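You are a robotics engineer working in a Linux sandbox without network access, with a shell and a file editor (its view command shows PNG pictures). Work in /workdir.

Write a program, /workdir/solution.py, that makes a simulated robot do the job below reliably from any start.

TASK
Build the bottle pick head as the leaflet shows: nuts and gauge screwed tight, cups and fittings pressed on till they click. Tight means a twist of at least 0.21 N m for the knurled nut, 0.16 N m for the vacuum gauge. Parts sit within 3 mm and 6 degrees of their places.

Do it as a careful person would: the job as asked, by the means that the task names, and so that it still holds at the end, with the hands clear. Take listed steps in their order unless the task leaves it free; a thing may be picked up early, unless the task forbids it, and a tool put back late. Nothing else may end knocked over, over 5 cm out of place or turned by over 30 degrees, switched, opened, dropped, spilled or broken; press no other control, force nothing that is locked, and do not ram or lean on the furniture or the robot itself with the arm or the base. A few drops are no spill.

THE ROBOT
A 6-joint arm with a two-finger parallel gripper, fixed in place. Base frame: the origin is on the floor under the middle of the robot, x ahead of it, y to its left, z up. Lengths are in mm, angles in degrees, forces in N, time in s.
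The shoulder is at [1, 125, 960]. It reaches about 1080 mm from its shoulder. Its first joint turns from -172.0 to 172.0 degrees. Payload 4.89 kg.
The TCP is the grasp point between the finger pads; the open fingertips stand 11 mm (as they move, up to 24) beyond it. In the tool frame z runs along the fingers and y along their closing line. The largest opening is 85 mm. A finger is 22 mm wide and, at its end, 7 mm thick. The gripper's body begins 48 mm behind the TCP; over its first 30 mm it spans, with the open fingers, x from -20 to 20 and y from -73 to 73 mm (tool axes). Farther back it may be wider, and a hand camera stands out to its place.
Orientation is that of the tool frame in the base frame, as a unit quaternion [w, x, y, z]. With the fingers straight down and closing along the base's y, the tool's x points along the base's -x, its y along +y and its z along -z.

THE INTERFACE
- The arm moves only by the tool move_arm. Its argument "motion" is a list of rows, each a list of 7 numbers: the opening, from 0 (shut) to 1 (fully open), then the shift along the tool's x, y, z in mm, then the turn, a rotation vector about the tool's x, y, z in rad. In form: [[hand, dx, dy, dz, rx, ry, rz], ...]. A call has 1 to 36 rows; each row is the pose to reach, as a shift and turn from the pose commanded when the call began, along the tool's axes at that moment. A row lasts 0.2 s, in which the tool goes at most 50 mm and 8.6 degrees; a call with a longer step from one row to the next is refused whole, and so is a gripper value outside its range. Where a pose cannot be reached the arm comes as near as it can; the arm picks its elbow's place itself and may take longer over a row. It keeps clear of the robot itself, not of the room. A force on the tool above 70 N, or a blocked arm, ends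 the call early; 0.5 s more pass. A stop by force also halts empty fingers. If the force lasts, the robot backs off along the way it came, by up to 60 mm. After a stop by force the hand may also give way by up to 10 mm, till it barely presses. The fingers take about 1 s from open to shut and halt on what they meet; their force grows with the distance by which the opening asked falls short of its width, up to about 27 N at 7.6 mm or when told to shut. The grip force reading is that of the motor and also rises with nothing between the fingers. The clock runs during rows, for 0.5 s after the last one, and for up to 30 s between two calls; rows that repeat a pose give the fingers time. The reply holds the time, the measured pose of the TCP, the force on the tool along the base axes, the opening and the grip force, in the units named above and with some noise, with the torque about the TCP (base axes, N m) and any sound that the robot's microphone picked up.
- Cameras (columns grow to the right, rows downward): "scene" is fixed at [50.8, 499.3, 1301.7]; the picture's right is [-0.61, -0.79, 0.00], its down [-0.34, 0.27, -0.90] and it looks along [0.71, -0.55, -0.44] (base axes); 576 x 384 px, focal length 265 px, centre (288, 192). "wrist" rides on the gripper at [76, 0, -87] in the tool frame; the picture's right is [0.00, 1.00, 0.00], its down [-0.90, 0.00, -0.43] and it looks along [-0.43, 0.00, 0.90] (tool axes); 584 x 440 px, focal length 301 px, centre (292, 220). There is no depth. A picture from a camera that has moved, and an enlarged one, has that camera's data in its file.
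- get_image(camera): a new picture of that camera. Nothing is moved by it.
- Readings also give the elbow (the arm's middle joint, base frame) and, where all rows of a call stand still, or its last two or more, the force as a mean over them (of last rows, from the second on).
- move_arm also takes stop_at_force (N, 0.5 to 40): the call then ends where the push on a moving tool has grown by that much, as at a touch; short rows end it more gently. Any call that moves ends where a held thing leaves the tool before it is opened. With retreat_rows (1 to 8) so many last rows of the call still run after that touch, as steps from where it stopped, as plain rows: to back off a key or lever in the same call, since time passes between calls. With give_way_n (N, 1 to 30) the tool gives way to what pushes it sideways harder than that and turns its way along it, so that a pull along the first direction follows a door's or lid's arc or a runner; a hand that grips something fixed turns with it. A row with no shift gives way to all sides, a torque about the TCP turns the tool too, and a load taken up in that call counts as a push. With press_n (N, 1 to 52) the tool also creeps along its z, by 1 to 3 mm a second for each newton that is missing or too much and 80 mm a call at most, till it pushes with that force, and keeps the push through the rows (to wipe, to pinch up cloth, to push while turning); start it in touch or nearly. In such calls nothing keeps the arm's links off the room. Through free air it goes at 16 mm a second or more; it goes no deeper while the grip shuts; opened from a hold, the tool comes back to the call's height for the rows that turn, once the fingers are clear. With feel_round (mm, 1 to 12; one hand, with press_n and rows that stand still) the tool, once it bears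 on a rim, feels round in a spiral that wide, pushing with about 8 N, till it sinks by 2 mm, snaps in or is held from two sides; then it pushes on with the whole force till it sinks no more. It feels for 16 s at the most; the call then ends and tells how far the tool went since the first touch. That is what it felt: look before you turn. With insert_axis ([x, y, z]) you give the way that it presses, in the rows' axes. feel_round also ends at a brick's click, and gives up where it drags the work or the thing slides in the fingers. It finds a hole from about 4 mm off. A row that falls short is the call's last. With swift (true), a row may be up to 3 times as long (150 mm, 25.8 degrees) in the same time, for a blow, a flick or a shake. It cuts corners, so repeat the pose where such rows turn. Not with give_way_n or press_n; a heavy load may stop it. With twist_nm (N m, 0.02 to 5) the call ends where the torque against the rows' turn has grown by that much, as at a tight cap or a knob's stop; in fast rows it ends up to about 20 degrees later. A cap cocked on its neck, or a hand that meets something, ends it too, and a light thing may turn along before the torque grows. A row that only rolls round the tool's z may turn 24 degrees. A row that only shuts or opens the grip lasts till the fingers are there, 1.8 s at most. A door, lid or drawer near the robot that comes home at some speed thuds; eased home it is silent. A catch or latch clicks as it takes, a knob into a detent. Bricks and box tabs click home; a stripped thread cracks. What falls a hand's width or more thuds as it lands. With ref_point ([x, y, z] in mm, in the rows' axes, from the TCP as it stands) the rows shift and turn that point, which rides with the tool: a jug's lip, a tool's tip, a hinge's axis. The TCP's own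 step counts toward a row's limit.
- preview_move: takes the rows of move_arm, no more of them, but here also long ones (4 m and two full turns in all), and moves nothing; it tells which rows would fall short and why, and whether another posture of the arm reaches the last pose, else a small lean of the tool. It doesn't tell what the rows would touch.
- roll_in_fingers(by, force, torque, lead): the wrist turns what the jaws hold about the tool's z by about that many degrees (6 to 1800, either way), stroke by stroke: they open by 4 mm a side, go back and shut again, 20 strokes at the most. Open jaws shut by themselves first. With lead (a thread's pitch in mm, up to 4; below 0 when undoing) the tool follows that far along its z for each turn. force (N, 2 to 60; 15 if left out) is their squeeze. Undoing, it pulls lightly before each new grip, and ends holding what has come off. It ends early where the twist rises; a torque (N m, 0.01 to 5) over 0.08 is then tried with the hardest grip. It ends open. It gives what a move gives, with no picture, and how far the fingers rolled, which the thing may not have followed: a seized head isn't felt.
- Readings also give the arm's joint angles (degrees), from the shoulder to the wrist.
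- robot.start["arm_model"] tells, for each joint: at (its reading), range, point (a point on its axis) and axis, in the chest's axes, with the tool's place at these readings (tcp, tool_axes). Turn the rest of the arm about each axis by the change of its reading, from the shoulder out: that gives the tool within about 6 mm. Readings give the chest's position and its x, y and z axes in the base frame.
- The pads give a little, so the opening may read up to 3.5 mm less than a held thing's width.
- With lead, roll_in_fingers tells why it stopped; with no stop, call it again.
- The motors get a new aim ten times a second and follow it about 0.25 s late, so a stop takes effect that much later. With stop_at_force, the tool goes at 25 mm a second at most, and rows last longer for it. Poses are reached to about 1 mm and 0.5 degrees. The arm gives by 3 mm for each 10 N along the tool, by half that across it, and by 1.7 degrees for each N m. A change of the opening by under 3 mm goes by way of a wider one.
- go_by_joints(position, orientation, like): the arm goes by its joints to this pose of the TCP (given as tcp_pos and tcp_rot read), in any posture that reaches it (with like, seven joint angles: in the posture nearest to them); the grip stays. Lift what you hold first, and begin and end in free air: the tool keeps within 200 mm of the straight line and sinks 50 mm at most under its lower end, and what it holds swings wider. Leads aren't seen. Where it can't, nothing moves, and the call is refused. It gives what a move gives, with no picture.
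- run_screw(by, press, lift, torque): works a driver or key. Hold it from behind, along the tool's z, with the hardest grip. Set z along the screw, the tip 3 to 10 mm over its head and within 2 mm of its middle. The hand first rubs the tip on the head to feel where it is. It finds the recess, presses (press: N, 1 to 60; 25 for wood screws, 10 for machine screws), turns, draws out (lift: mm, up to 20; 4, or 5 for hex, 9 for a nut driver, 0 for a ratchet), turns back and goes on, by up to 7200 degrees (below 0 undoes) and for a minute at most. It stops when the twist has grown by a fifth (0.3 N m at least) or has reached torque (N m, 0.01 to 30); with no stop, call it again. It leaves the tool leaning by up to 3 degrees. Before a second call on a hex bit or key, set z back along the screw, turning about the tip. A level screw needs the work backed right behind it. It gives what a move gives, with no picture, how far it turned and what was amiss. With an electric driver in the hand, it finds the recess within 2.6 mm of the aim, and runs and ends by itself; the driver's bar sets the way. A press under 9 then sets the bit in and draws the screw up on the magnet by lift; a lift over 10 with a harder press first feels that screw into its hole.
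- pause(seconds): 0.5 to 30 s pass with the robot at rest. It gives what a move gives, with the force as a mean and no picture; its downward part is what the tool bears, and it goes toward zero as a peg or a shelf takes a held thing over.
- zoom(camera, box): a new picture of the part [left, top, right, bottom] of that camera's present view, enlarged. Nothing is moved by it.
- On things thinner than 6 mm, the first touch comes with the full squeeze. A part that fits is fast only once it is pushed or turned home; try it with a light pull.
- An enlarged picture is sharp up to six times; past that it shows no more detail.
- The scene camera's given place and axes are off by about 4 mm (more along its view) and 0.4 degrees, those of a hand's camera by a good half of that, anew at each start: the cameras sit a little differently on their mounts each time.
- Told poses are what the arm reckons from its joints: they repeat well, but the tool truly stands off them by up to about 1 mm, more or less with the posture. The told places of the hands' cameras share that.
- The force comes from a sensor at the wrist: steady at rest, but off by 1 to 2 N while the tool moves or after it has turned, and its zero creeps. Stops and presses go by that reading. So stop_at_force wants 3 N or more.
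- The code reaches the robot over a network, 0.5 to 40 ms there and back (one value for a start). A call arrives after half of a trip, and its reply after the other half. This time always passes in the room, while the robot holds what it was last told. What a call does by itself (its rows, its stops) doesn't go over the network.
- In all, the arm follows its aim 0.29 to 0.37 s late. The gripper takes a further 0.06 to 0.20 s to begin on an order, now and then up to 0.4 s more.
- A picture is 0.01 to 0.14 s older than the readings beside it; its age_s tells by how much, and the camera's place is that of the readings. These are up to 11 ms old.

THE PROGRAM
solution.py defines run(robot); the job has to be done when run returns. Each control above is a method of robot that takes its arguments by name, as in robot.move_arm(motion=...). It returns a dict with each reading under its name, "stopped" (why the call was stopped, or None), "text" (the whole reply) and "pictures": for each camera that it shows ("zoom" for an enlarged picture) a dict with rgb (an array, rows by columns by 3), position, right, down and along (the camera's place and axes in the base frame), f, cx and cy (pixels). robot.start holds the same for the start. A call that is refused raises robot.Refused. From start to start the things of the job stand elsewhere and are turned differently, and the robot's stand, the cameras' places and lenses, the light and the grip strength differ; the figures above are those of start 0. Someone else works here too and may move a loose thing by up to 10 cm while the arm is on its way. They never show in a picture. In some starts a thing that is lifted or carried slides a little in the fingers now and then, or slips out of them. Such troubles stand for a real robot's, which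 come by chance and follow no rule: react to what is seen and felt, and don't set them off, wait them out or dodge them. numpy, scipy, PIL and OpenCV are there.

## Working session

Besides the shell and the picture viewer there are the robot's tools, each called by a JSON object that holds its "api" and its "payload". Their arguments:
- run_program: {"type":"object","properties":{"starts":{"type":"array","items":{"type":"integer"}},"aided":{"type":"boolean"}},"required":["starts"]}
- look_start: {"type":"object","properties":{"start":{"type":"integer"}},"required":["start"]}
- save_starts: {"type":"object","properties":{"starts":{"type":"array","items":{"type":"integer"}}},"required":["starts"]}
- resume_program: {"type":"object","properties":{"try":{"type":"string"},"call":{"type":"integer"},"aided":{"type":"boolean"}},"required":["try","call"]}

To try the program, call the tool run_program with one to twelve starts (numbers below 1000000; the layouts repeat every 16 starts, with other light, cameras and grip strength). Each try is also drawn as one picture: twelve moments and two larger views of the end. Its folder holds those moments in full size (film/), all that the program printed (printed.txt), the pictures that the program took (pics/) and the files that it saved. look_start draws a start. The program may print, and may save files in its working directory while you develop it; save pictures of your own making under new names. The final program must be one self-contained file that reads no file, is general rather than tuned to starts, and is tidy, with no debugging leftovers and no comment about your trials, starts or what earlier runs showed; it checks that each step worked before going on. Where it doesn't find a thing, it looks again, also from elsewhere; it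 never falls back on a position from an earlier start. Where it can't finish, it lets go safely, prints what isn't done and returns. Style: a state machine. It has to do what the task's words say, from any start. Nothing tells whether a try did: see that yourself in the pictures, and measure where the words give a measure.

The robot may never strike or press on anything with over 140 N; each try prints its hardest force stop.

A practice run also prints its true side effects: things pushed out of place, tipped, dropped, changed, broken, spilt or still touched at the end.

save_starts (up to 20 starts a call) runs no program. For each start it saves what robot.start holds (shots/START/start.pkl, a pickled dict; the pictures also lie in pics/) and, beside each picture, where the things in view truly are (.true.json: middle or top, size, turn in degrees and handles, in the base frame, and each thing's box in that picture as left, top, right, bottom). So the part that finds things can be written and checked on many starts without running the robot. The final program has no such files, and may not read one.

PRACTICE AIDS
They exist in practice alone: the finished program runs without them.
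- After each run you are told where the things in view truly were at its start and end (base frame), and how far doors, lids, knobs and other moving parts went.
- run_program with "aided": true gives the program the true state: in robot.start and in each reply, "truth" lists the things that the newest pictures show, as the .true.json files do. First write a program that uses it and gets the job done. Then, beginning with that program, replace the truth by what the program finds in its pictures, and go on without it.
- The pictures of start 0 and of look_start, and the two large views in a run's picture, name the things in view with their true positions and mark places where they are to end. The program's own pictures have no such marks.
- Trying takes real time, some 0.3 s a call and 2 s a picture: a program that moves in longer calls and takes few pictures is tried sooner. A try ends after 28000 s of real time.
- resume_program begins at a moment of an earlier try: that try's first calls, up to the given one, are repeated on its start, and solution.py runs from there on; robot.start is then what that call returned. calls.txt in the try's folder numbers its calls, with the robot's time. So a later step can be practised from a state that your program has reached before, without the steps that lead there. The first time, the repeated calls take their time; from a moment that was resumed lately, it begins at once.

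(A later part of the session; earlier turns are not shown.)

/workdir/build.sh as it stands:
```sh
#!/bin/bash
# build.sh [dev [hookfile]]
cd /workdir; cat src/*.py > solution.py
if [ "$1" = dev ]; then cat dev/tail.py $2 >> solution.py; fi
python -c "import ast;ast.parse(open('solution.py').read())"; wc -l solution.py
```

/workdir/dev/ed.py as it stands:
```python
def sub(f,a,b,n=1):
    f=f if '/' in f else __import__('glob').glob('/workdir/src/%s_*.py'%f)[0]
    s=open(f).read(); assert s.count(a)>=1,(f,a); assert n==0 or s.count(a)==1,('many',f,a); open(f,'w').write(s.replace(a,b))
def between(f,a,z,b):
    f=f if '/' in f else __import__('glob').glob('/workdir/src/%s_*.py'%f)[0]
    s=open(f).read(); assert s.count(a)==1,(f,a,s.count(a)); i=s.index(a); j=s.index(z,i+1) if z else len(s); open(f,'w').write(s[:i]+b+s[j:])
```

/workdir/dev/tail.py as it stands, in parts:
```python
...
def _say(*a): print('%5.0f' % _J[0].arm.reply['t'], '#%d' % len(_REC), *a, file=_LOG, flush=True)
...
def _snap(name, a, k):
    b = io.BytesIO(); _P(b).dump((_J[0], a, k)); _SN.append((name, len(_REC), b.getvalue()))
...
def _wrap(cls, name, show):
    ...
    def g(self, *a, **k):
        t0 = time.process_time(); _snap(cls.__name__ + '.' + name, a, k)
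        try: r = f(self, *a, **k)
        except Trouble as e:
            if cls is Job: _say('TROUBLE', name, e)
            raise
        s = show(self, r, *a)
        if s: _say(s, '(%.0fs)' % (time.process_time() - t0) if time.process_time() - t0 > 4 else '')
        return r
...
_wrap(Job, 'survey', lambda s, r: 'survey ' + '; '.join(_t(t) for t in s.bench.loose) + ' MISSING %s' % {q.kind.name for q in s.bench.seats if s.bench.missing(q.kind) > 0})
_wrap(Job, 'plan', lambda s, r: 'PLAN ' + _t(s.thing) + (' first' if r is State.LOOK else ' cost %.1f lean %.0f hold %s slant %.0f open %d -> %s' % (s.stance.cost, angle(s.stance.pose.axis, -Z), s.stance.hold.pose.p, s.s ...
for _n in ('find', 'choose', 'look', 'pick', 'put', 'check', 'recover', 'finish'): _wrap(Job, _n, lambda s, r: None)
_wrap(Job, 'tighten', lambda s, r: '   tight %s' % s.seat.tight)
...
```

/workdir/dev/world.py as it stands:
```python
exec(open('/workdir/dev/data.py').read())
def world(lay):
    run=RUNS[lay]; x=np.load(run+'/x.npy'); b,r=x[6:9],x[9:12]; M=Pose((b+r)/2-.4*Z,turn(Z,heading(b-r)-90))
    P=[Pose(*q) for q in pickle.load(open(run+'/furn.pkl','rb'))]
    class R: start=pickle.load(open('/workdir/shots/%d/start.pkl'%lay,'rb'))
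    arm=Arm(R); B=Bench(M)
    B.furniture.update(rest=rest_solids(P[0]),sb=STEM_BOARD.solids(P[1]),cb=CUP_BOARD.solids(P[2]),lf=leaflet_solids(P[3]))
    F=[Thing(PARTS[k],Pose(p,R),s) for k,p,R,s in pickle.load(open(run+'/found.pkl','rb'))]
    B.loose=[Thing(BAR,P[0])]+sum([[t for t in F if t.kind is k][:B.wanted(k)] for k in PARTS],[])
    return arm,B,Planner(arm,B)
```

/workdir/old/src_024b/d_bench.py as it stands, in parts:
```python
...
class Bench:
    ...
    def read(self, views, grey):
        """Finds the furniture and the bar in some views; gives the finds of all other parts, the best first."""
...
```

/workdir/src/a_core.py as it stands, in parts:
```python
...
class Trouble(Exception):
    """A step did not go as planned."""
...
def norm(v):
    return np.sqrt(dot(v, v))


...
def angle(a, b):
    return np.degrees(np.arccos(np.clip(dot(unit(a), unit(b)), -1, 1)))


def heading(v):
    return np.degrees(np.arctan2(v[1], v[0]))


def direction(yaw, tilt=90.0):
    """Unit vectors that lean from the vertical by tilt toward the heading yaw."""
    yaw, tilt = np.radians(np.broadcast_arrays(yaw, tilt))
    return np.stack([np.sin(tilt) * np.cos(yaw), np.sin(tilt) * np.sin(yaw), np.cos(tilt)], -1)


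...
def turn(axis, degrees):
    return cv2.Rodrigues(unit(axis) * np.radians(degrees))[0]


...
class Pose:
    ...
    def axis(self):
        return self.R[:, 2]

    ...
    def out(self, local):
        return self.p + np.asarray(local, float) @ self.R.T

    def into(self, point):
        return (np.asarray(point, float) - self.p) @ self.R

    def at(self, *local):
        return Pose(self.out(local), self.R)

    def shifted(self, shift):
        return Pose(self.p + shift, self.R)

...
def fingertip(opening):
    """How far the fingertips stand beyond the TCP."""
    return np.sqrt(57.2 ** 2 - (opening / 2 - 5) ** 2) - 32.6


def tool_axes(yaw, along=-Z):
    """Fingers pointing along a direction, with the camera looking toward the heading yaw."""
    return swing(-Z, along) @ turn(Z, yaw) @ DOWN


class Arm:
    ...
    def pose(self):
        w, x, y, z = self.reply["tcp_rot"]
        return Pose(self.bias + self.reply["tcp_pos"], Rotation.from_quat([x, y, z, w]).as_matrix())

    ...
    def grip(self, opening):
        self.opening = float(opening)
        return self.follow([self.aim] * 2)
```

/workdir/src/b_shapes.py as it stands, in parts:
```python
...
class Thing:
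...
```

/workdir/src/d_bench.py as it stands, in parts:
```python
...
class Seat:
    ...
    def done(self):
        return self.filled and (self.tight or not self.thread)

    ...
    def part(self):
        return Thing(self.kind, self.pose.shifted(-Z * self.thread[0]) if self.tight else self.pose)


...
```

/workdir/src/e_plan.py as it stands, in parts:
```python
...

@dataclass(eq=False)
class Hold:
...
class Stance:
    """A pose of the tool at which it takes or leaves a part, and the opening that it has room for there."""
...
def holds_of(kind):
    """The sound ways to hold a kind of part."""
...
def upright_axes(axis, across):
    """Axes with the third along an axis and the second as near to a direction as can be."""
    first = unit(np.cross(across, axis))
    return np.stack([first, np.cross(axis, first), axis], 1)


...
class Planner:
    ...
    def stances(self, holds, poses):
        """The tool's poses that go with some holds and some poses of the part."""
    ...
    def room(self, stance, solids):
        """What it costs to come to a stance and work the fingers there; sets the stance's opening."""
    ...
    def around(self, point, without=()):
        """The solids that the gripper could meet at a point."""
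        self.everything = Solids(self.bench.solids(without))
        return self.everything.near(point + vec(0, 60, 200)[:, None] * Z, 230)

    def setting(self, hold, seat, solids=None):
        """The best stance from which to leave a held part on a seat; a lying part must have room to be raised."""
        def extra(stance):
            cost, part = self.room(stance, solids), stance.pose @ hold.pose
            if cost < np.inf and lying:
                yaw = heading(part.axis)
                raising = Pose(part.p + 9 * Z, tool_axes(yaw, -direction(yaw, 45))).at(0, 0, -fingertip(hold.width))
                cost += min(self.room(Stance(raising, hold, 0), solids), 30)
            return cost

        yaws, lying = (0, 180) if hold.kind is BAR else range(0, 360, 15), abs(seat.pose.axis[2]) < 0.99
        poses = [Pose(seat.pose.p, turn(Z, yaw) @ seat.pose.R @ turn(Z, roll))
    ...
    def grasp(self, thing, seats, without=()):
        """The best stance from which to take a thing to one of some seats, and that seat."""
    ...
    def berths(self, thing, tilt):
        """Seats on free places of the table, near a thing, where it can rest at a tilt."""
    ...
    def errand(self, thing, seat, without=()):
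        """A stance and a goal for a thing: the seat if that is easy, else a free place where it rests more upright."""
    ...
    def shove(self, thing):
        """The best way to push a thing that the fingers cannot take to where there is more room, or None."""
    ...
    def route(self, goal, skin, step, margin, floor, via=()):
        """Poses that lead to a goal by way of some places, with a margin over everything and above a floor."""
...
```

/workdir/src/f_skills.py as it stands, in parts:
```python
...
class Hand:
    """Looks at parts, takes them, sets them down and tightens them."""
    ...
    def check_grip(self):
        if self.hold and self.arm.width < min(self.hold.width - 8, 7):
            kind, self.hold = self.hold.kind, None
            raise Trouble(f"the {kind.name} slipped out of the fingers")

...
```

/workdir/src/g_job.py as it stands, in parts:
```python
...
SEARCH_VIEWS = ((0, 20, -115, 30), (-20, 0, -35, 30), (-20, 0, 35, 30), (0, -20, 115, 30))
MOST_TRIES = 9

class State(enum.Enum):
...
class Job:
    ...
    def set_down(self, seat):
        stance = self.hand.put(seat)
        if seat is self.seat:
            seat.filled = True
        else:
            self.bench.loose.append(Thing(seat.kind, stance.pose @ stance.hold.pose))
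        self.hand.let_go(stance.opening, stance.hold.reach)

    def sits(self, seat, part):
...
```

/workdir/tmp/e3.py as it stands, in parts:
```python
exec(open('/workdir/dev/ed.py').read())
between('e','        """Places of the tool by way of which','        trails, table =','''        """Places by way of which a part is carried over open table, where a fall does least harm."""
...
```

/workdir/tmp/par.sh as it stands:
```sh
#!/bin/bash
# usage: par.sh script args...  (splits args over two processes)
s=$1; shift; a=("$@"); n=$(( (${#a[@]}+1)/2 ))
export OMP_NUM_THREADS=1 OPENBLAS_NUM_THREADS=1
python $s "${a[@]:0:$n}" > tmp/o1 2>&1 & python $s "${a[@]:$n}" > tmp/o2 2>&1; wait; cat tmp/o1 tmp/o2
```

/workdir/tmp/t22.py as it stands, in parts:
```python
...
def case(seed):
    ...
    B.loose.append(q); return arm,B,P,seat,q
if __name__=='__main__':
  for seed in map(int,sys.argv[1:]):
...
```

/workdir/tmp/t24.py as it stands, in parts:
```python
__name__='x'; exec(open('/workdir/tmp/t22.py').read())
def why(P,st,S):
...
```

```bash
cd /workdir && tmp/par.sh tmp/t22.py $(seq 100 169) > tmp/t22.log; grep -c . tmp/t22.log; grep -E "FAIL|LOOP|SHOVE|Error" tmp/t22.log; grep spring tmp/t22.log
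```

```text
70
102 cup stem [ 72. 118.   9.] tilt 84 ax 167: (clear) SHOVE[-84.   0.]/0/5(0s) SEAT/39/5 4s
105 coil spring [  85. -113.  -45.] tilt 90 ax 29: (clear) SHOVE[-22.   9.]/22/16(1s) (clear) FAIL 20s
115 knurled nut [  68. -111.   14.] tilt 90 ax 54: (clear) SHOVE[ -0. -24.]/40/15(1s) (clear) FAIL 18s
119 cup stem [33. 69. 10.] tilt 96 ax -36: (clear) SHOVE[-44. -18.]/22/5(1s) 90/9/6 SEAT/45/12 4s
120 cup stem [ 85. 201. -42.] tilt 96 ax 12: (clear) SHOVE[72. -0.]/0/5(0s) 90/9/6 SEAT/45/12 4s
121 coil spring [ 97.  94. -44.] tilt 90 ax -30: (clear) SHOVE[28. 67.]/22/8(0s) 90/0/6 90/0/6 90/0/6 90/0/6 LOOP 32s
127 keeper bar [18. 16.  4.] tilt 0 ax -163: (clear) SHOVE[-36.   0.]/0/7(1s) SEAT/0/7 1s
131 cup stem [55. 52. 10.] tilt 96 ax -5: 90/6/5 90/0/5 90/0/5 90/0/5 90/0/5 LOOP 9s
138 knurled nut [ 32. -97.   7.] tilt 180 ax -147: (clear) SHOVE[ 0. 24.]/40/15(2s) 90/60/21 SEAT/45/8 27s
141 cup stem [ 95. 121. -42.] tilt 96 ax -140: (clear) SHOVE[-0. 24.]/0/11(2s) (clear) SHOVE[-22.  -9.]/0/15(4s) (clear) SHOVE[-22.  -9.]/0/16(4s) (clear) FAIL 21s
149 cup stem [ 58. 188. -42.] tilt 96 ax -8: (clear) SHOVE[96. -0.]/0/4(0s) 90/9/5 90/0/5 90/0/5 90/0/5 LOOP 12s
167 suction cup [  92. -129.  -38.] tilt 58 ax 136: (clear) SHOVE[ 0. 24.]/22/12(1s) (clear) SHOVE[ -0. -24.]/40/13(1s) (clear) SHOVE[ 0. 24.]/22/12(1s) (clear) SHOVE[ -0. -24.]/40/13(1s) (clear) SHOVE[ 0. 24.]/22/12(2s) LOOP 80s
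169 blue air fitting [ 20. -40.   9.] tilt 90 ax 29: (clear) SHOVE[ -0. -24.]/22/12(1s) 90/15/19 SEAT/45/13 22s
105 coil spring [  85. -113.  -45.] tilt 90 ax 29: (clear) SHOVE[-22.   9.]/22/16(1s) (clear) FAIL 20s
107 coil spring [144. 144. -44.] tilt 90 ax 73: 0/60/21 SEAT/0/1 6s
112 coil spring [21. 13.  7.] tilt 90 ax 179: 0/60/22 SEAT/0/1 3s
113 coil spring [ 96. 185. -26.] tilt 90 ax -45: 90/15/12 0/60/22 SEAT/0/1 9s
114 coil spring [143. 366. -45.] tilt 90 ax -173: (clear) 90/30/15 0/60/22 SEAT/0/1 16s
116 coil spring [125. -77. -37.] tilt 90 ax -145: 0/30/12 SEAT/0/1 4s
117 coil spring [-98. 350. -45.] tilt 90 ax 109: 0/60/21 SEAT/0/1 4s
121 coil spring [ 97.  94. -44.] tilt 90 ax -30: (clear) SHOVE[28. 67.]/22/8(0s) 90/0/6 90/0/6 90/0/6 90/0/6 LOOP 32s
155 coil spring [ 38. 263. -26.] tilt 90 ax 102: 90/0/14 0/60/22 SEAT/0/1 8s
```

```bash
cd /workdir && cat > tmp/t28.py <<'E'
__name__='x'
exec(open('/workdir/tmp/t22.py').read().replace("@dataclass","@dataclass")) if 0 else None
__name__='__main__'
exec(open('/workdir/tmp/t22.py').read().split("if __name__")[0])
for seed in map(int,sys.argv[1:]):
    arm,B,P,seat,t=case(seed); print(seed,'base',B.frame.into(arm.base).round(),'seat',B.frame.into(seat.pose.p))
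    for _ in range(3):
        pl=P.errand(t,seat)
        if not pl:
            sh=P.shove(t); B.loose.remove(t); t=Thing(t.kind,t.pose.shifted(sh.shift)); B.loose.append(t); continue
        B.loose.remove(t); st=P.setting(pl[0].hold,pl[1]); t=Thing(t.kind,st.pose@st.hold.pose); B.loose.append(t)
        a=P.grasp(t,[seat]); b=P.grasp(t,P.berths(t,0))
        print(B.frame.into(t.pose.p).round(),heading(t.pose.axis@B.frame.R).round(),'set',round(st.cost,1),'seat',a and a[0].cost,'up',b and b[0].cost, len(P.berths(t,0)))
    S=P.around(t.pose.p,[t]); ax=t.pose.axis; axes=upright_axes(ax,np.cross(Z,ax)); poses=[Pose(t.pose.p,axes@turn(Z,r)) for r in range(0,360,15)]
    ok=[s for s in P.stances([h for h in holds_of(t.kind) if h.slant<65],poses) if P.room(s,S)<np.inf]
    print(len(ok),{(round(s.hold.slant),np.sign(s.hold.pose.axis[0]),round(angle(s.pose.axis,-Z))) for s in ok})
    print({(round(h.slant),np.sign(h.pose.axis[0])) for h in holds_of(t.kind) if 40<h.slant<65 and P.setting(h,seat)})
E
python tmp/t28.py 131 149 121
```

```text
131 base [-562. -199.  168.] seat [ 50.  -78.   23.5]
[190.  50. -43.] -60.0 set 3.3 seat None up None 4
[190.  50. -43.] -60.0 set 3.4 seat None up None 4
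[190.  50. -43.] -60.0 set 3.4 seat None up None 4
20 {(60, np.float64(-1.0), 30), (60, np.float64(1.0), 30)}
{(60, np.float64(1.0)), (60, np.float64(-1.0)), (45, np.float64(1.0)), (45, np.float64(-1.0))}
149 base [-576.   41.  168.] seat [50.  78.  23.5]
[190. 200. -43.] 75.0 set 4.2 seat None up None 1
[190. 200. -43.] 75.0 set 3.5 seat None up None 1
20 {(60, np.float64(-1.0), 30), (60, np.float64(1.0), 30)}
{(60, np.float64(1.0)), (60, np.float64(-1.0)), (45, np.float64(1.0)), (45, np.float64(-1.0))}
121 base [-576.   41.  168.] seat [ 50.  -78.    8.3]
[140. 160. -45.] -90.0 set 4.5 seat None up None 3
[140. 160. -45.] -90.0 set 4.5 seat None up None 3
18 {(45, np.float64(1.0), 45), (60, np.float64(-1.0), 30), (60, np.float64(1.0), 30), (45, np.float64(-1.0), 45)}
{(60, np.float64(1.0)), (60, np.float64(-1.0)), (45, np.float64(1.0)), (45, np.float64(-1.0))}
```

```bash
cd /workdir && cat > tmp/e4.py <<'E'
exec(open('/workdir/dev/ed.py').read())
between('e','                yaw = heading(part.axis)\n','            return cost\n\n        yaws','''                kind, yaw = hold.kind, heading(part.axis)
                tips = Pose(part.out((np.mean(kind.zone) - kind.height / 2) * Z) + 11 * Z,
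                            tool_axes(yaw, -direction(yaw, 61 if kind.reversible else 50)))
                cost += min(self.room(Stance(tips.at(0, 0, -fingertip(hold.width)), hold, 0), solids), 30)
''')
sub('g','''            self.bench.loose.append(Thing(seat.kind, stance.pose @ stance.hold.pose))
''','''            self.bench.loose.append(Thing(seat.kind, stance.pose @ stance.hold.pose))
            self.planner.failed += [stance.pose] * bool(seat.part.tilt > 1)
''')
sub('g','MOST_TRIES = 9','MOST_TRIES = 13')
sub('dev/tail.py',"""(' first' if r is State.LOOK else""","""(' first' if r is State.LOOK else ' shove' if r is State.SHOVE else""")
sub('dev/tail.py',"""for _n in ('find',""","""_wrap(Planner, 'shove', lambda s, r, t: '   SHOVE ' + ('%s lean %.0f cost %.1f' % (r.shift @ s.bench.frame.R, angle(r.pose.axis, -Z), r.cost) if r else 'None'))
_wrap(Bench, 'finds', lambda s, r, v, c, reach: reach < 300 and 'SEARCH %s: ' % s.frame.into(c).round() + '; '.join(map(_t, r)))
for _n in ('search', 'shove', 'find',""")
sub('dev/tail.py',"t0 = time.process_time(); _snap(cls.__name__ + '.' + name, a, k)","t0 = time.process_time(); cls is Bench or _snap(cls.__name__ + '.' + name, a, k)")
E
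python tmp/e4.py; tmp/par.sh tmp/t22.py 131 149 121 60 14 21
cat > dev/hook_drop.py <<'E'
def _hook(job):
    rng = np.random.default_rng(int(abs(job.robot.start['tcp_pos'][0]) * 10 + abs(job.robot.start['tcp_pos'][2]) * 1e5)); done = set()
    travel, move = Hand.travel, Hand.move
    def t(self, goal, floor=45):
        if self.hold and id(job.seat) not in done and norm(goal.p - self.arm.aim.p) > 60:
            done.add(id(job.seat))
            if rng.uniform() < _PDROP.get(self.hold.kind, 0.33):
                def m(*route, **k):
                    del self.move
                    move(self, *route[:rng.integers(1, len(route) + 1)], **k)
                    _say('FORCED DROP', self.hold.kind.name, self.bench.frame.into(self.arm.pose.out(self.hold.pose.p)))
                    self.arm.grip(self.arm.width + 7); self.arm.grip(0); self.check_grip()
                    self.hold = None; raise Trouble('forced drop caught again')
                self.move = m
        return travel(self, goal, floor)
    Hand.travel = t
_PDROP = {}
E
./build.sh dev dev/hook_drop.py
```

```text
131 cup stem [55. 52. 10.] tilt 96 ax -5: 90/6/5 SEAT/45/12 2s
149 cup stem [ 58. 188. -42.] tilt 96 ax -8: (clear) SHOVE[96. -0.]/0/4(0s) 90/9/6 SEAT/45/12 4s
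121 coil spring [ 97.  94. -44.] tilt 90 ax -30: (clear) SHOVE[28. 67.]/22/8(0s) 90/0/6 0/60/22 SEAT/0/1 25s
60 coil spring [126. 183. -45.] tilt 90 ax -162: 90/0/6 0/60/22 SEAT/0/1 13s
14 coil spring [ -50. -123.  -45.] tilt 90 ax -163: 90/0/10 0/60/22 SEAT/0/1 10s
21 cup stem [ 29. 185. -42.] tilt 96 ax 26: (clear) SHOVE[96.  0.]/0/5(0s) 90/6/6 SEAT/45/12 5s
2031 solution.py
```

{"api": "run_program", "payload": {"starts": [85,90,91,92,93,80,99,94], "aided": true}}

```text
start 85: the program ran to its end; ended at 3127 s after 1294 calls; force stops 0; side effects: head cup0 on the floor; picture: runs/025_start85/film.png
truly, at the start (base frame, mm): coil spring middle [783.0, 453.0, 752.0], turned -122.0 degrees; cup stem middle [723.0, 527.0, 790.0], turned -3.0 degrees; coil spring middle [659.0, 511.0, 770.0], turned 24.0 degrees; cup stem middle [720.0, 475.0, 790.0], turned -3.0 degrees; coil spring middle [534.0, 555.0, 752.0], turned 0.0 degrees; cup stem middle [717.0, 423.0, 790.0], turned -3.0 degrees; coil spring middle [462.0, 512.0, 752.0], turned 76.0 degrees; cup stem middle [715.0, 371.0, 790.0], turned -3.0 degrees; spacer sleeve middle [458.0, 367.0, 754.0], turned -15.0 degrees; spacer sleeve middle [649.0, 638.0, 754.0], turned 92.0 degrees; keeper bar middle [505.0, 200.0, 756.0], turned -90.0 degrees; suction cup middle [567.0, 149.0, 755.0], turned 168.0 degrees; suction cup middle [543.0, -83.0, 773.0], turned -150.0 degrees; suction cup middle [710.0, -113.0, 773.0], turned -55.0 degrees; suction cup middle [522.0, 15.0, 755.0], turned -117.0 degrees; knurled nut middle [786.0, 499.0, 747.0], turned 58.0 degrees
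truly, at the end (base frame, mm): coil spring middle [670.0, 278.0, 800.0], turned -137.0 degrees; cup stem middle [670.0, 122.0, 816.0], turned -17.0 degrees; coil spring middle [669.0, 226.0, 800.0], turned -21.0 degrees; cup stem middle [670.0, 174.0, 816.0], turned -11.0 degrees; coil spring middle [670.0, 122.0, 800.0], turned -47.0 degrees; cup stem middle [670.0, 226.0, 816.0], turned -168.0 degrees; coil spring middle [671.0, 174.0, 800.0], turned 45.0 degrees; cup stem middle [670.0, 279.0, 816.0], turned 1.0 degrees; spacer sleeve middle [670.0, 341.0, 806.0], turned -14.0 degrees; spacer sleeve middle [670.0, 60.0, 806.0], turned 22.0 degrees; keeper bar middle [670.0, 201.0, 824.0], turned 90.0 degrees; suction cup middle [670.0, 279.0, 868.0], turned -132.0 degrees; suction cup middle [670.0, 174.0, 868.0], turned -77.0 degrees; suction cup middle [670.0, 226.0, 868.0], turned -73.0 degrees; knurled nut middle [670.0, 60.0, 835.0], turned 35.0 degrees; knurled nut middle [670.0, 340.0, 835.0], turned 92.0 degrees
put: the spacer sleeve slipped out of the fingers
put: the spacer sleeve slipped out of the fingers
put: the coil spring slipped out of the fingers
put: the cup stem slipped out of the fingers
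put: the arm did not get where it should (stopped in row 3: the force on the tool changed by as much as was asked; the commanded pose now lies on the row's line, as far along as the tool got)
recover: the cup stem does not go home
recover: the cup stem does not go home
recover: the cup stem does not go home
recover: the cup stem does not go home
recover: the cup stem does not go home
recover: the cup stem does not go home
put: the keeper bar slipped out of the fingers
put: the suction cup slipped out of the fingers
put: the arm did not get where it should (stopped in row 3: the force on the tool changed by as much as was asked; the commanded pose now lies on the row's line, as far along as the tool got)
put: the suction cup slipped out of the fingers
Not done: suction cup, red air fitting, blue air fitting, vacuum gauge
cpu 479 wall 2421

start 90: the program ran to its end; ended at 2347 s after 897 calls; force stops 0; side effects: none; picture: runs/025_start90/film.png
truly, at the start (base frame, mm): coil spring middle [700.0, -345.0, 752.0], turned 151.0 degrees; cup stem middle [762.0, -214.0, 790.0], turned -45.0 degrees; coil spring middle [544.0, -272.0, 752.0], turned 45.0 degrees; cup stem middle [725.0, -250.0, 790.0], turned -45.0 degrees; coil spring middle [686.0, -424.0, 752.0], turned -67.0 degrees; cup stem middle [689.0, -287.0, 790.0], turned -45.0 degrees; coil spring middle [524.0, -197.0, 752.0], turned -97.0 degrees; cup stem middle [652.0, -324.0, 790.0], turned -45.0 degrees; spacer sleeve middle [600.0, -266.0, 772.0], turned -132.0 degrees; spacer sleeve middle [794.0, -278.0, 754.0], turned 165.0 degrees; keeper bar middle [351.0, -371.0, 756.0], turned -133.0 degrees; suction cup middle [368.0, -684.0, 755.0], turned 58.0 degrees;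 suction cup middle [289.0, -547.0, 755.0], turned -62.0 degrees; suction cup middle [173.0, -520.0, 755.0], turned -34.0 degrees; suction cup middle [404.0, -636.0, 755.0], turned 103.0 degrees; knurled nut middle [594.0, -478.0, 747.0], turned -60.0 degrees
truly, at the end (base frame, mm): coil spring middle [454.0, -492.0, 800.0], turned -97.0 degrees; cup stem middle [418.0, -529.0, 816.0], turned -60.0 degrees; coil spring middle [492.0, -455.0, 800.0], turned -60.0 degrees; cup stem middle [455.0, -492.0, 816.0], turned -60.0 degrees; coil spring middle [529.0, -419.0, 800.0], turned -82.0 degrees; cup stem middle [492.0, -455.0, 816.0], turned -40.0 degrees; coil spring middle [418.0, -529.0, 800.0], turned -31.0 degrees; cup stem middle [529.0, -418.0, 816.0], turned -45.0 degrees; spacer sleeve middle [573.0, -374.0, 806.0], turned -130.0 degrees; spacer sleeve middle [375.0, -572.0, 806.0], turned 151.0 degrees; keeper bar middle [474.0, -474.0, 824.0], turned -135.0 degrees; suction cup middle [455.0, -492.0, 868.0], turned -3.0 degrees; suction cup middle [492.0, -455.0, 868.0], turned -17.0 degrees; suction cup middle [418.0, -529.0, 868.0], turned 108.0 degrees; suction cup middle [529.0, -418.0, 868.0], turned 103.0 degrees; knurled nut middle [573.0, -375.0, 835.0], turned -21.0 degrees
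put: the spacer sleeve slipped out of the fingers
pick: the coil spring seems to have moved
look: the coil spring is no longer where it was
put: the coil spring slipped out of the fingers
put: the coil spring slipped out of the fingers
put: forced drop caught again
put: forced drop caught again
put: the knurled nut slipped out of the fingers
put: the knurled nut slipped out of the fingers
put: the suction cup slipped out of the fingers
look: the blue air fitting is no longer where it was
The pick head is built.
cpu 242 wall 1741

start 91: the program ran to its end; ended at 2400 s after 910 calls; force stops 0; side effects: none; picture: runs/025_start91/film.png
truly, at the start (base frame, mm): coil spring middle [517.0, -55.0, 752.0], turned -19.0 degrees; cup stem middle [700.0, 109.0, 790.0], turned 0.0 degrees; coil spring middle [600.0, 186.0, 752.0], turned -145.0 degrees; cup stem middle [700.0, 57.0, 790.0], turned 0.0 degrees; coil spring middle [773.0, -58.0, 752.0], turned -88.0 degrees; cup stem middle [700.0, 5.0, 790.0], turned 0.0 degrees; cup stem middle [700.0, -47.0, 790.0], turned 0.0 degrees; spacer sleeve middle [583.0, -153.0, 754.0], turned 103.0 degrees; spacer sleeve middle [516.0, -93.0, 754.0], turned -128.0 degrees; keeper bar middle [530.0, -411.0, 756.0], turned -88.0 degrees; suction cup middle [578.0, -448.0, 756.0], turned -85.0 degrees; suction cup middle [550.0, -760.0, 755.0], turned 68.0 degrees; suction cup middle [457.0, -497.0, 755.0], turned -13.0 degrees; suction cup middle [608.0, -704.0, 773.0], turned -93.0 degrees; knurled nut middle [459.0, -330.0, 747.0], turned 102.0 degrees; blue air fitting middle [560.0, -638.0, 758.0], turned 14.0 degrees
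truly, at the end (base frame, mm): coil spring middle [670.0, -326.0, 800.0], turned -34.0 degrees; cup stem middle [670.0, -378.0, 816.0], turned -1.0 degrees; coil spring middle [669.0, -378.0, 800.0], turned 158.0 degrees; cup stem middle [670.0, -326.0, 816.0], turned 0.0 degrees; coil spring middle [670.0, -274.0, 800.0], turned -103.0 degrees; cup stem middle [670.0, -274.0, 816.0], turned 0.0 degrees; coil spring middle [669.0, -222.0, 800.0], turned 170.0 degrees; cup stem middle [670.0, -222.0, 816.0], turned 0.0 degrees; spacer sleeve middle [669.0, -161.0, 806.0], turned 126.0 degrees; spacer sleeve middle [669.0, -440.0, 806.0], turned -67.0 degrees; keeper bar middle [671.0, -300.0, 824.0], turned -90.0 degrees; suction cup middle [670.0, -222.0, 868.0], turned -124.0 degrees; suction cup middle [670.0, -378.0, 868.0], turned -171.0 degrees; suction cup middle [670.0, -274.0, 868.0], turned 2.0 degrees; suction cup middle [671.0, -326.0, 868.0], turned -169.0 degrees; knurled nut middle [670.0, -160.0, 835.0], turned 27.0 degrees
put: the coil spring slipped out of the fingers
put: the coil spring slipped out of the fingers
check: the coil spring did not stay on its seat
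put: forced drop caught again
put: forced drop caught again
put: the keeper bar slipped out of the fingers
put: the keeper bar slipped out of the fingers
put: the knurled nut slipped out of the fingers
put: the suction cup slipped out of the fingers
put: the suction cup slipped out of the fingers
look: the suction cup is no longer where it was
The pick head is built.
cpu 221 wall 1727

start 92: the program ran to its end; ended at 2684 s after 1220 calls; force stops 0; side effects: none; picture: runs/025_start92/film.png
truly, at the start (base frame, mm): coil spring middle [773.0, 311.0, 752.0], turned -139.0 degrees; cup stem middle [734.0, 580.0, 790.0], turned 1.0 degrees; cup stem middle [736.0, 528.0, 790.0], turned 1.0 degrees; coil spring middle [579.0, 303.0, 772.0], turned -145.0 degrees; cup stem middle [737.0, 476.0, 790.0], turned 1.0 degrees; coil spring middle [579.0, 203.0, 772.0], turned 41.0 degrees; cup stem middle [738.0, 424.0, 790.0], turned 1.0 degrees; spacer sleeve middle [799.0, 428.0, 754.0], turned -94.0 degrees; spacer sleeve middle [600.0, 583.0, 772.0], turned -87.0 degrees; keeper bar middle [578.0, 209.0, 756.0], turned -84.0 degrees; suction cup middle [512.0, 15.0, 755.0], turned 62.0 degrees; suction cup middle [722.0, -34.0, 773.0], turned -92.0 degrees; suction cup middle [879.0, -84.0, 755.0], turned -80.0 degrees; suction cup middle [657.0, -133.0, 773.0], turned 119.0 degrees; knurled nut middle [531.0, 404.0, 747.0], turned -69.0 degrees; blue air fitting middle [666.0, -297.0, 758.0], turned -24.0 degrees
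truly, at the end (base frame, mm): coil spring middle [720.0, 176.0, 800.0], turned -173.0 degrees; cup stem middle [734.0, 580.0, 790.0], turned 1.0 degrees; coil spring middle [719.0, 70.0, 800.0], turned 16.0 degrees; cup stem middle [736.0, 528.0, 790.0], turned 1.0 degrees; coil spring middle [720.0, 124.0, 800.0], turned -161.0 degrees; cup stem middle [737.0, 476.0, 790.0], turned 1.0 degrees; coil spring middle [720.0, 228.0, 800.0], turned 42.0 degrees; cup stem middle [720.0, 229.0, 816.0], turned -2.0 degrees; spacer sleeve middle [720.0, 290.0, 806.0], turned -126.0 degrees; spacer sleeve middle [720.0, 10.0, 806.0], turned -68.0 degrees; keeper bar middle [578.0, 209.0, 756.0], turned -84.0 degrees; suction cup middle [512.0, 15.0, 755.0], turned 62.0 degrees; suction cup middle [722.0, -34.0, 773.0], turned -92.0 degrees; suction cup middle [879.0, -84.0, 755.0], turned -80.0 degrees; suction cup middle [657.0, -133.0, 773.0], turned 119.0 degrees; knurled nut middle [531.0, 404.0, 747.0], turned -69.0 degrees
put: the spacer sleeve slipped out of the fingers
put: the spacer sleeve slipped out of the fingers
put: the coil spring sits badly in the fingers
put: the cup stem slipped out of the fingers
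look: the coil spring is no longer where it was
look: the coil spring is no longer where it was
look: the coil spring is no longer where it was
look: the coil spring is no longer where it was
look: the coil spring is no longer where it was
look: the coil spring is no longer where it was
Not done: coil spring, cup stem, cup stem, cup stem, cup stem, keeper bar, knurled nut, knurled nut, suction cup, suction cup, suction cup, suction cup, red air fitting, blue air fitting, vacuum gauge
cpu 917 wall 2605

start 93: the program ran to its end; ended at 2528 s after 977 calls; force stops 0; side effects: none; picture: runs/025_start93/film.png
truly, at the start (base frame, mm): coil spring middle [643.0, 181.0, 752.0], turned 18.0 degrees; cup stem middle [830.0, 487.0, 790.0], turned -1.0 degrees; coil spring middle [657.0, 550.0, 752.0], turned -40.0 degrees; cup stem middle [829.0, 435.0, 790.0], turned -1.0 degrees; coil spring middle [732.0, 387.0, 770.0], turned 179.0 degrees; cup stem middle [828.0, 383.0, 790.0], turned -1.0 degrees; coil spring middle [571.0, 339.0, 752.0], turned -57.0 degrees; cup stem middle [827.0, 331.0, 790.0], turned -1.0 degrees; spacer sleeve middle [620.0, 424.0, 754.0], turned -98.0 degrees; spacer sleeve middle [887.0, 226.0, 754.0], turned -66.0 degrees; keeper bar middle [596.0, 123.0, 756.0], turned -91.0 degrees; suction cup middle [631.0, -90.0, 755.0], turned 27.0 degrees; suction cup middle [851.0, 38.0, 755.0], turned -116.0 degrees; suction cup middle [627.0, 29.0, 756.0], turned 97.0 degrees; suction cup middle [779.0, -354.0, 755.0], turned -103.0 degrees; knurled nut middle [847.0, 284.0, 747.0], turned -115.0 degrees
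truly, at the end (base frame, mm): coil spring middle [770.0, 178.0, 800.0], turned 18.0 degrees; cup stem middle [770.0, 22.0, 816.0], turned -31.0 degrees; coil spring middle [770.0, 22.0, 800.0], turned -86.0 degrees; cup stem middle [770.0, 74.0, 816.0], turned -6.0 degrees; coil spring middle [770.0, 126.0, 800.0], turned 132.0 degrees; cup stem middle [770.0, 127.0, 816.0], turned 7.0 degrees; coil spring middle [771.0, 74.0, 800.0], turned -72.0 degrees; cup stem middle [770.0, 179.0, 816.0], turned 6.0 degrees; spacer sleeve middle [769.0, -39.0, 806.0], turned 143.0 degrees; spacer sleeve middle [771.0, 240.0, 806.0], turned -67.0 degrees; keeper bar middle [770.0, 101.0, 824.0], turned 90.0 degrees; suction cup middle [770.0, 127.0, 868.0], turned 135.0 degrees; suction cup middle [770.0, 179.0, 868.0], turned -67.0 degrees; suction cup middle [770.0, 74.0, 868.0], turned 57.0 degrees; suction cup middle [770.0, 22.0, 868.0], turned 134.0 degrees; knurled nut middle [770.0, 240.0, 835.0], turned -90.0 degrees
put: the spacer sleeve slipped out of the fingers
put: the coil spring slipped out of the fingers
put: the cup stem slipped out of the fingers
put: the cup stem slipped out of the fingers
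put: the cup stem slipped out of the fingers
put: the keeper bar slipped out of the fingers
put: the knurled nut slipped out of the fingers
put: the suction cup slipped out of the fingers
look: the suction cup is no longer where it was
put: the suction cup slipped out of the fingers
pick: the suction cup seems to have moved
look: the suction cup is no longer where it was
put: the blue air fitting slipped out of the fingers
put: the vacuum gauge slipped out of the fingers
The pick head is built.
cpu 255 wall 1885

start 80: the program ran to its end; ended at 2458 s after 995 calls; force stops 0; side effects: head gauge on the floor; picture: runs/025_start80/film.png
truly, at the start (base frame, mm): coil spring middle [603.0, 575.0, 752.0], turned -80.0 degrees; cup stem middle [803.0, 556.0, 790.0], turned -5.0 degrees; coil spring middle [788.0, 339.0, 752.0], turned 152.0 degrees; cup stem middle [798.0, 504.0, 790.0], turned -5.0 degrees; coil spring middle [884.0, 531.0, 752.0], turned 141.0 degrees; cup stem middle [793.0, 453.0, 790.0], turned -5.0 degrees; coil spring middle [675.0, 57.0, 752.0], turned 145.0 degrees; cup stem middle [788.0, 401.0, 790.0], turned -5.0 degrees; spacer sleeve middle [886.0, 465.0, 754.0], turned -27.0 degrees; spacer sleeve middle [715.0, 462.0, 772.0], turned 118.0 degrees; keeper bar middle [583.0, 189.0, 756.0], turned -95.0 degrees; suction cup middle [681.0, -302.0, 755.0], turned 72.0 degrees; suction cup middle [746.0, -283.0, 754.0], turned -23.0 degrees; suction cup middle [600.0, -193.0, 755.0], turned -8.0 degrees; suction cup middle [840.0, -249.0, 755.0], turned 38.0 degrees; knurled nut middle [557.0, 208.0, 750.0], turned 120.0 degrees
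truly, at the end (base frame, mm): coil spring middle [770.0, 72.0, 800.0], turned -102.0 degrees; cup stem middle [770.0, 71.0, 816.0], turned -35.0 degrees; coil spring middle [770.0, 176.0, 800.0], turned 63.0 degrees; cup stem middle [770.0, 123.0, 816.0], turned -19.0 degrees; coil spring middle [770.0, 124.0, 800.0], turned 110.0 degrees; cup stem middle [770.0, 176.0, 816.0], turned -20.0 degrees; coil spring middle [770.0, 229.0, 800.0], turned 144.0 degrees; cup stem middle [770.0, 229.0, 816.0], turned -20.0 degrees; spacer sleeve middle [771.0, 291.0, 806.0], turned -54.0 degrees; spacer sleeve middle [770.0, 10.0, 806.0], turned 116.0 degrees; keeper bar middle [770.0, 149.0, 824.0], turned -90.0 degrees; suction cup middle [770.0, 71.0, 868.0], turned 163.0 degrees; suction cup middle [770.0, 123.0, 868.0], turned 113.0 degrees; suction cup middle [770.0, 229.0, 868.0], turned -9.0 degrees; suction cup middle [770.0, 176.0, 868.0], turned 72.0 degrees; knurled nut middle [770.0, 10.0, 835.0], turned -44.0 degrees
put: the coil spring slipped out of the fingers
put: the cup stem slipped out of the fingers
put: the knurled nut slipped out of the fingers
put: the suction cup slipped out of the fingers
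put: the suction cup slipped out of the fingers
put: the blue air fitting slipped out of the fingers
put: the vacuum gauge slipped out of the fingers
Not done: vacuum gauge
cpu 368 wall 1972

start 99: the program ran to its end; ended at 2238 s after 940 calls; force stops 0; side effects: none; picture: runs/025_start99/film.png
truly, at the start (base frame, mm): cup stem middle [590.0, 88.0, 790.0], turned 0.0 degrees; coil spring middle [361.0, -211.0, 752.0], turned -78.0 degrees; cup stem middle [590.0, 36.0, 790.0], turned 0.0 degrees; cup stem middle [590.0, -16.0, 790.0], turned 0.0 degrees; coil spring middle [636.0, 89.0, 752.0], turned 13.0 degrees; cup stem middle [590.0, -68.0, 790.0], turned 0.0 degrees; spacer sleeve middle [612.0, 150.0, 754.0], turned -142.0 degrees; spacer sleeve middle [391.0, -92.0, 754.0], turned -89.0 degrees; keeper bar middle [405.0, -300.0, 756.0], turned -90.0 degrees; suction cup middle [447.0, -431.0, 755.0], turned -157.0 degrees; suction cup middle [343.0, -499.0, 755.0], turned 117.0 degrees; suction cup middle [620.0, -749.0, 755.0], turned 120.0 degrees; suction cup middle [498.0, -517.0, 773.0], turned -102.0 degrees; knurled nut middle [460.0, 101.0, 765.0], turned -161.0 degrees; blue air fitting middle [644.0, -496.0, 758.0], turned 79.0 degrees; knurled nut middle [633.0, -315.0, 747.0], turned -173.0 degrees
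truly, at the end (base frame, mm): coil spring middle [570.0, -273.0, 800.0], turned 11.0 degrees; cup stem middle [570.0, -379.0, 816.0], turned 0.0 degrees; coil spring middle [570.0, -222.0, 800.0], turned -123.0 degrees; cup stem middle [570.0, -326.0, 816.0], turned 0.0 degrees; coil spring middle [570.0, -326.0, 800.0], turned 151.0 degrees; cup stem middle [570.0, -274.0, 816.0], turned 0.0 degrees; coil spring middle [570.0, -378.0, 800.0], turned -47.0 degrees; cup stem middle [570.0, -222.0, 816.0], turned 0.0 degrees; spacer sleeve middle [570.0, -160.0, 806.0], turned -171.0 degrees; spacer sleeve middle [570.0, -440.0, 806.0], turned 160.0 degrees; keeper bar middle [570.0, -301.0, 824.0], turned -90.0 degrees; suction cup middle [402.0, -366.0, 759.0], turned 35.0 degrees; suction cup middle [570.0, -274.0, 868.0], turned 147.0 degrees; suction cup middle [570.0, -326.0, 868.0], turned 105.0 degrees; suction cup middle [570.0, -222.0, 868.0], turned -12.0 degrees; knurled nut middle [570.0, -440.0, 835.0], turned 91.0 degrees
put: the spacer sleeve slipped out of the fingers
put: the coil spring slipped out of the fingers
put: forced drop caught again
put: the knurled nut slipped out of the fingers
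put: the knurled nut slipped out of the fingers
put: the suction cup slipped out of the fingers
Not done: suction cup, red air fitting, blue air fitting, vacuum gauge
cpu 312 wall 1743

start 94: the program ran to its end; ended at 1325 s after 633 calls; force stops 0; side effects: none; picture: runs/025_start94/film.png
truly, at the start (base frame, mm): coil spring middle [572.0, 486.0, 752.0], turned 112.0 degrees; cup stem middle [801.0, 486.0, 790.0], turned 13.0 degrees; coil spring middle [524.0, 444.0, 752.0], turned 114.0 degrees; cup stem middle [812.0, 435.0, 790.0], turned 13.0 degrees; coil spring middle [482.0, 104.0, 752.0], turned -10.0 degrees; cup stem middle [824.0, 384.0, 790.0], turned 13.0 degrees; coil spring middle [624.0, 527.0, 752.0], turned 178.0 degrees; cup stem middle [835.0, 333.0, 790.0], turned 13.0 degrees; spacer sleeve middle [820.0, 157.0, 754.0], turned -79.0 degrees; spacer sleeve middle [668.0, 367.0, 754.0], turned 179.0 degrees; keeper bar middle [540.0, 59.0, 756.0], turned -90.0 degrees; suction cup middle [615.0, -416.0, 755.0], turned -76.0 degrees; suction cup middle [630.0, -277.0, 755.0], turned 113.0 degrees; suction cup middle [839.0, -199.0, 773.0], turned -180.0 degrees; suction cup middle [523.0, -273.0, 755.0], turned -128.0 degrees; blue air fitting middle [599.0, 44.0, 758.0], turned 60.0 degrees
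truly, at the end (base frame, mm): coil spring middle [720.0, 24.0, 800.0], turned 60.0 degrees; cup stem middle [720.0, -29.0, 816.0], turned -6.0 degrees; coil spring middle [720.0, 76.0, 800.0], turned 84.0 degrees; cup stem middle [720.0, 24.0, 816.0], turned -2.0 degrees; coil spring middle [720.0, 128.0, 800.0], turned -13.0 degrees; cup stem middle [720.0, 76.0, 816.0], turned -3.0 degrees; coil spring middle [720.0, -28.0, 800.0], turned 130.0 degrees; cup stem middle [720.0, 128.0, 816.0], turned -4.0 degrees; spacer sleeve middle [720.0, 189.0, 806.0], turned -78.0 degrees; spacer sleeve middle [720.0, -89.0, 806.0], turned 148.0 degrees; keeper bar middle [720.0, 50.0, 824.0], turned -90.0 degrees; suction cup middle [615.0, -416.0, 755.0], turned -76.0 degrees; suction cup middle [630.0, -277.0, 755.0], turned 113.0 degrees; suction cup middle [839.0, -199.0, 773.0], turned -180.0 degrees; suction cup middle [523.0, -273.0, 755.0], turned -128.0 degrees; blue air fitting middle [599.0, 44.0, 758.0], turned 60.0 degrees
put: the spacer sleeve slipped out of the fingers
put: the coil spring slipped out of the fingers
put: the keeper bar slipped out of the fingers
Not done: keeper bar, knurled nut, knurled nut, suction cup, suction cup, suction cup, suction cup, red air fitting, blue air fitting, vacuum gauge
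cpu 268 wall 1179
```

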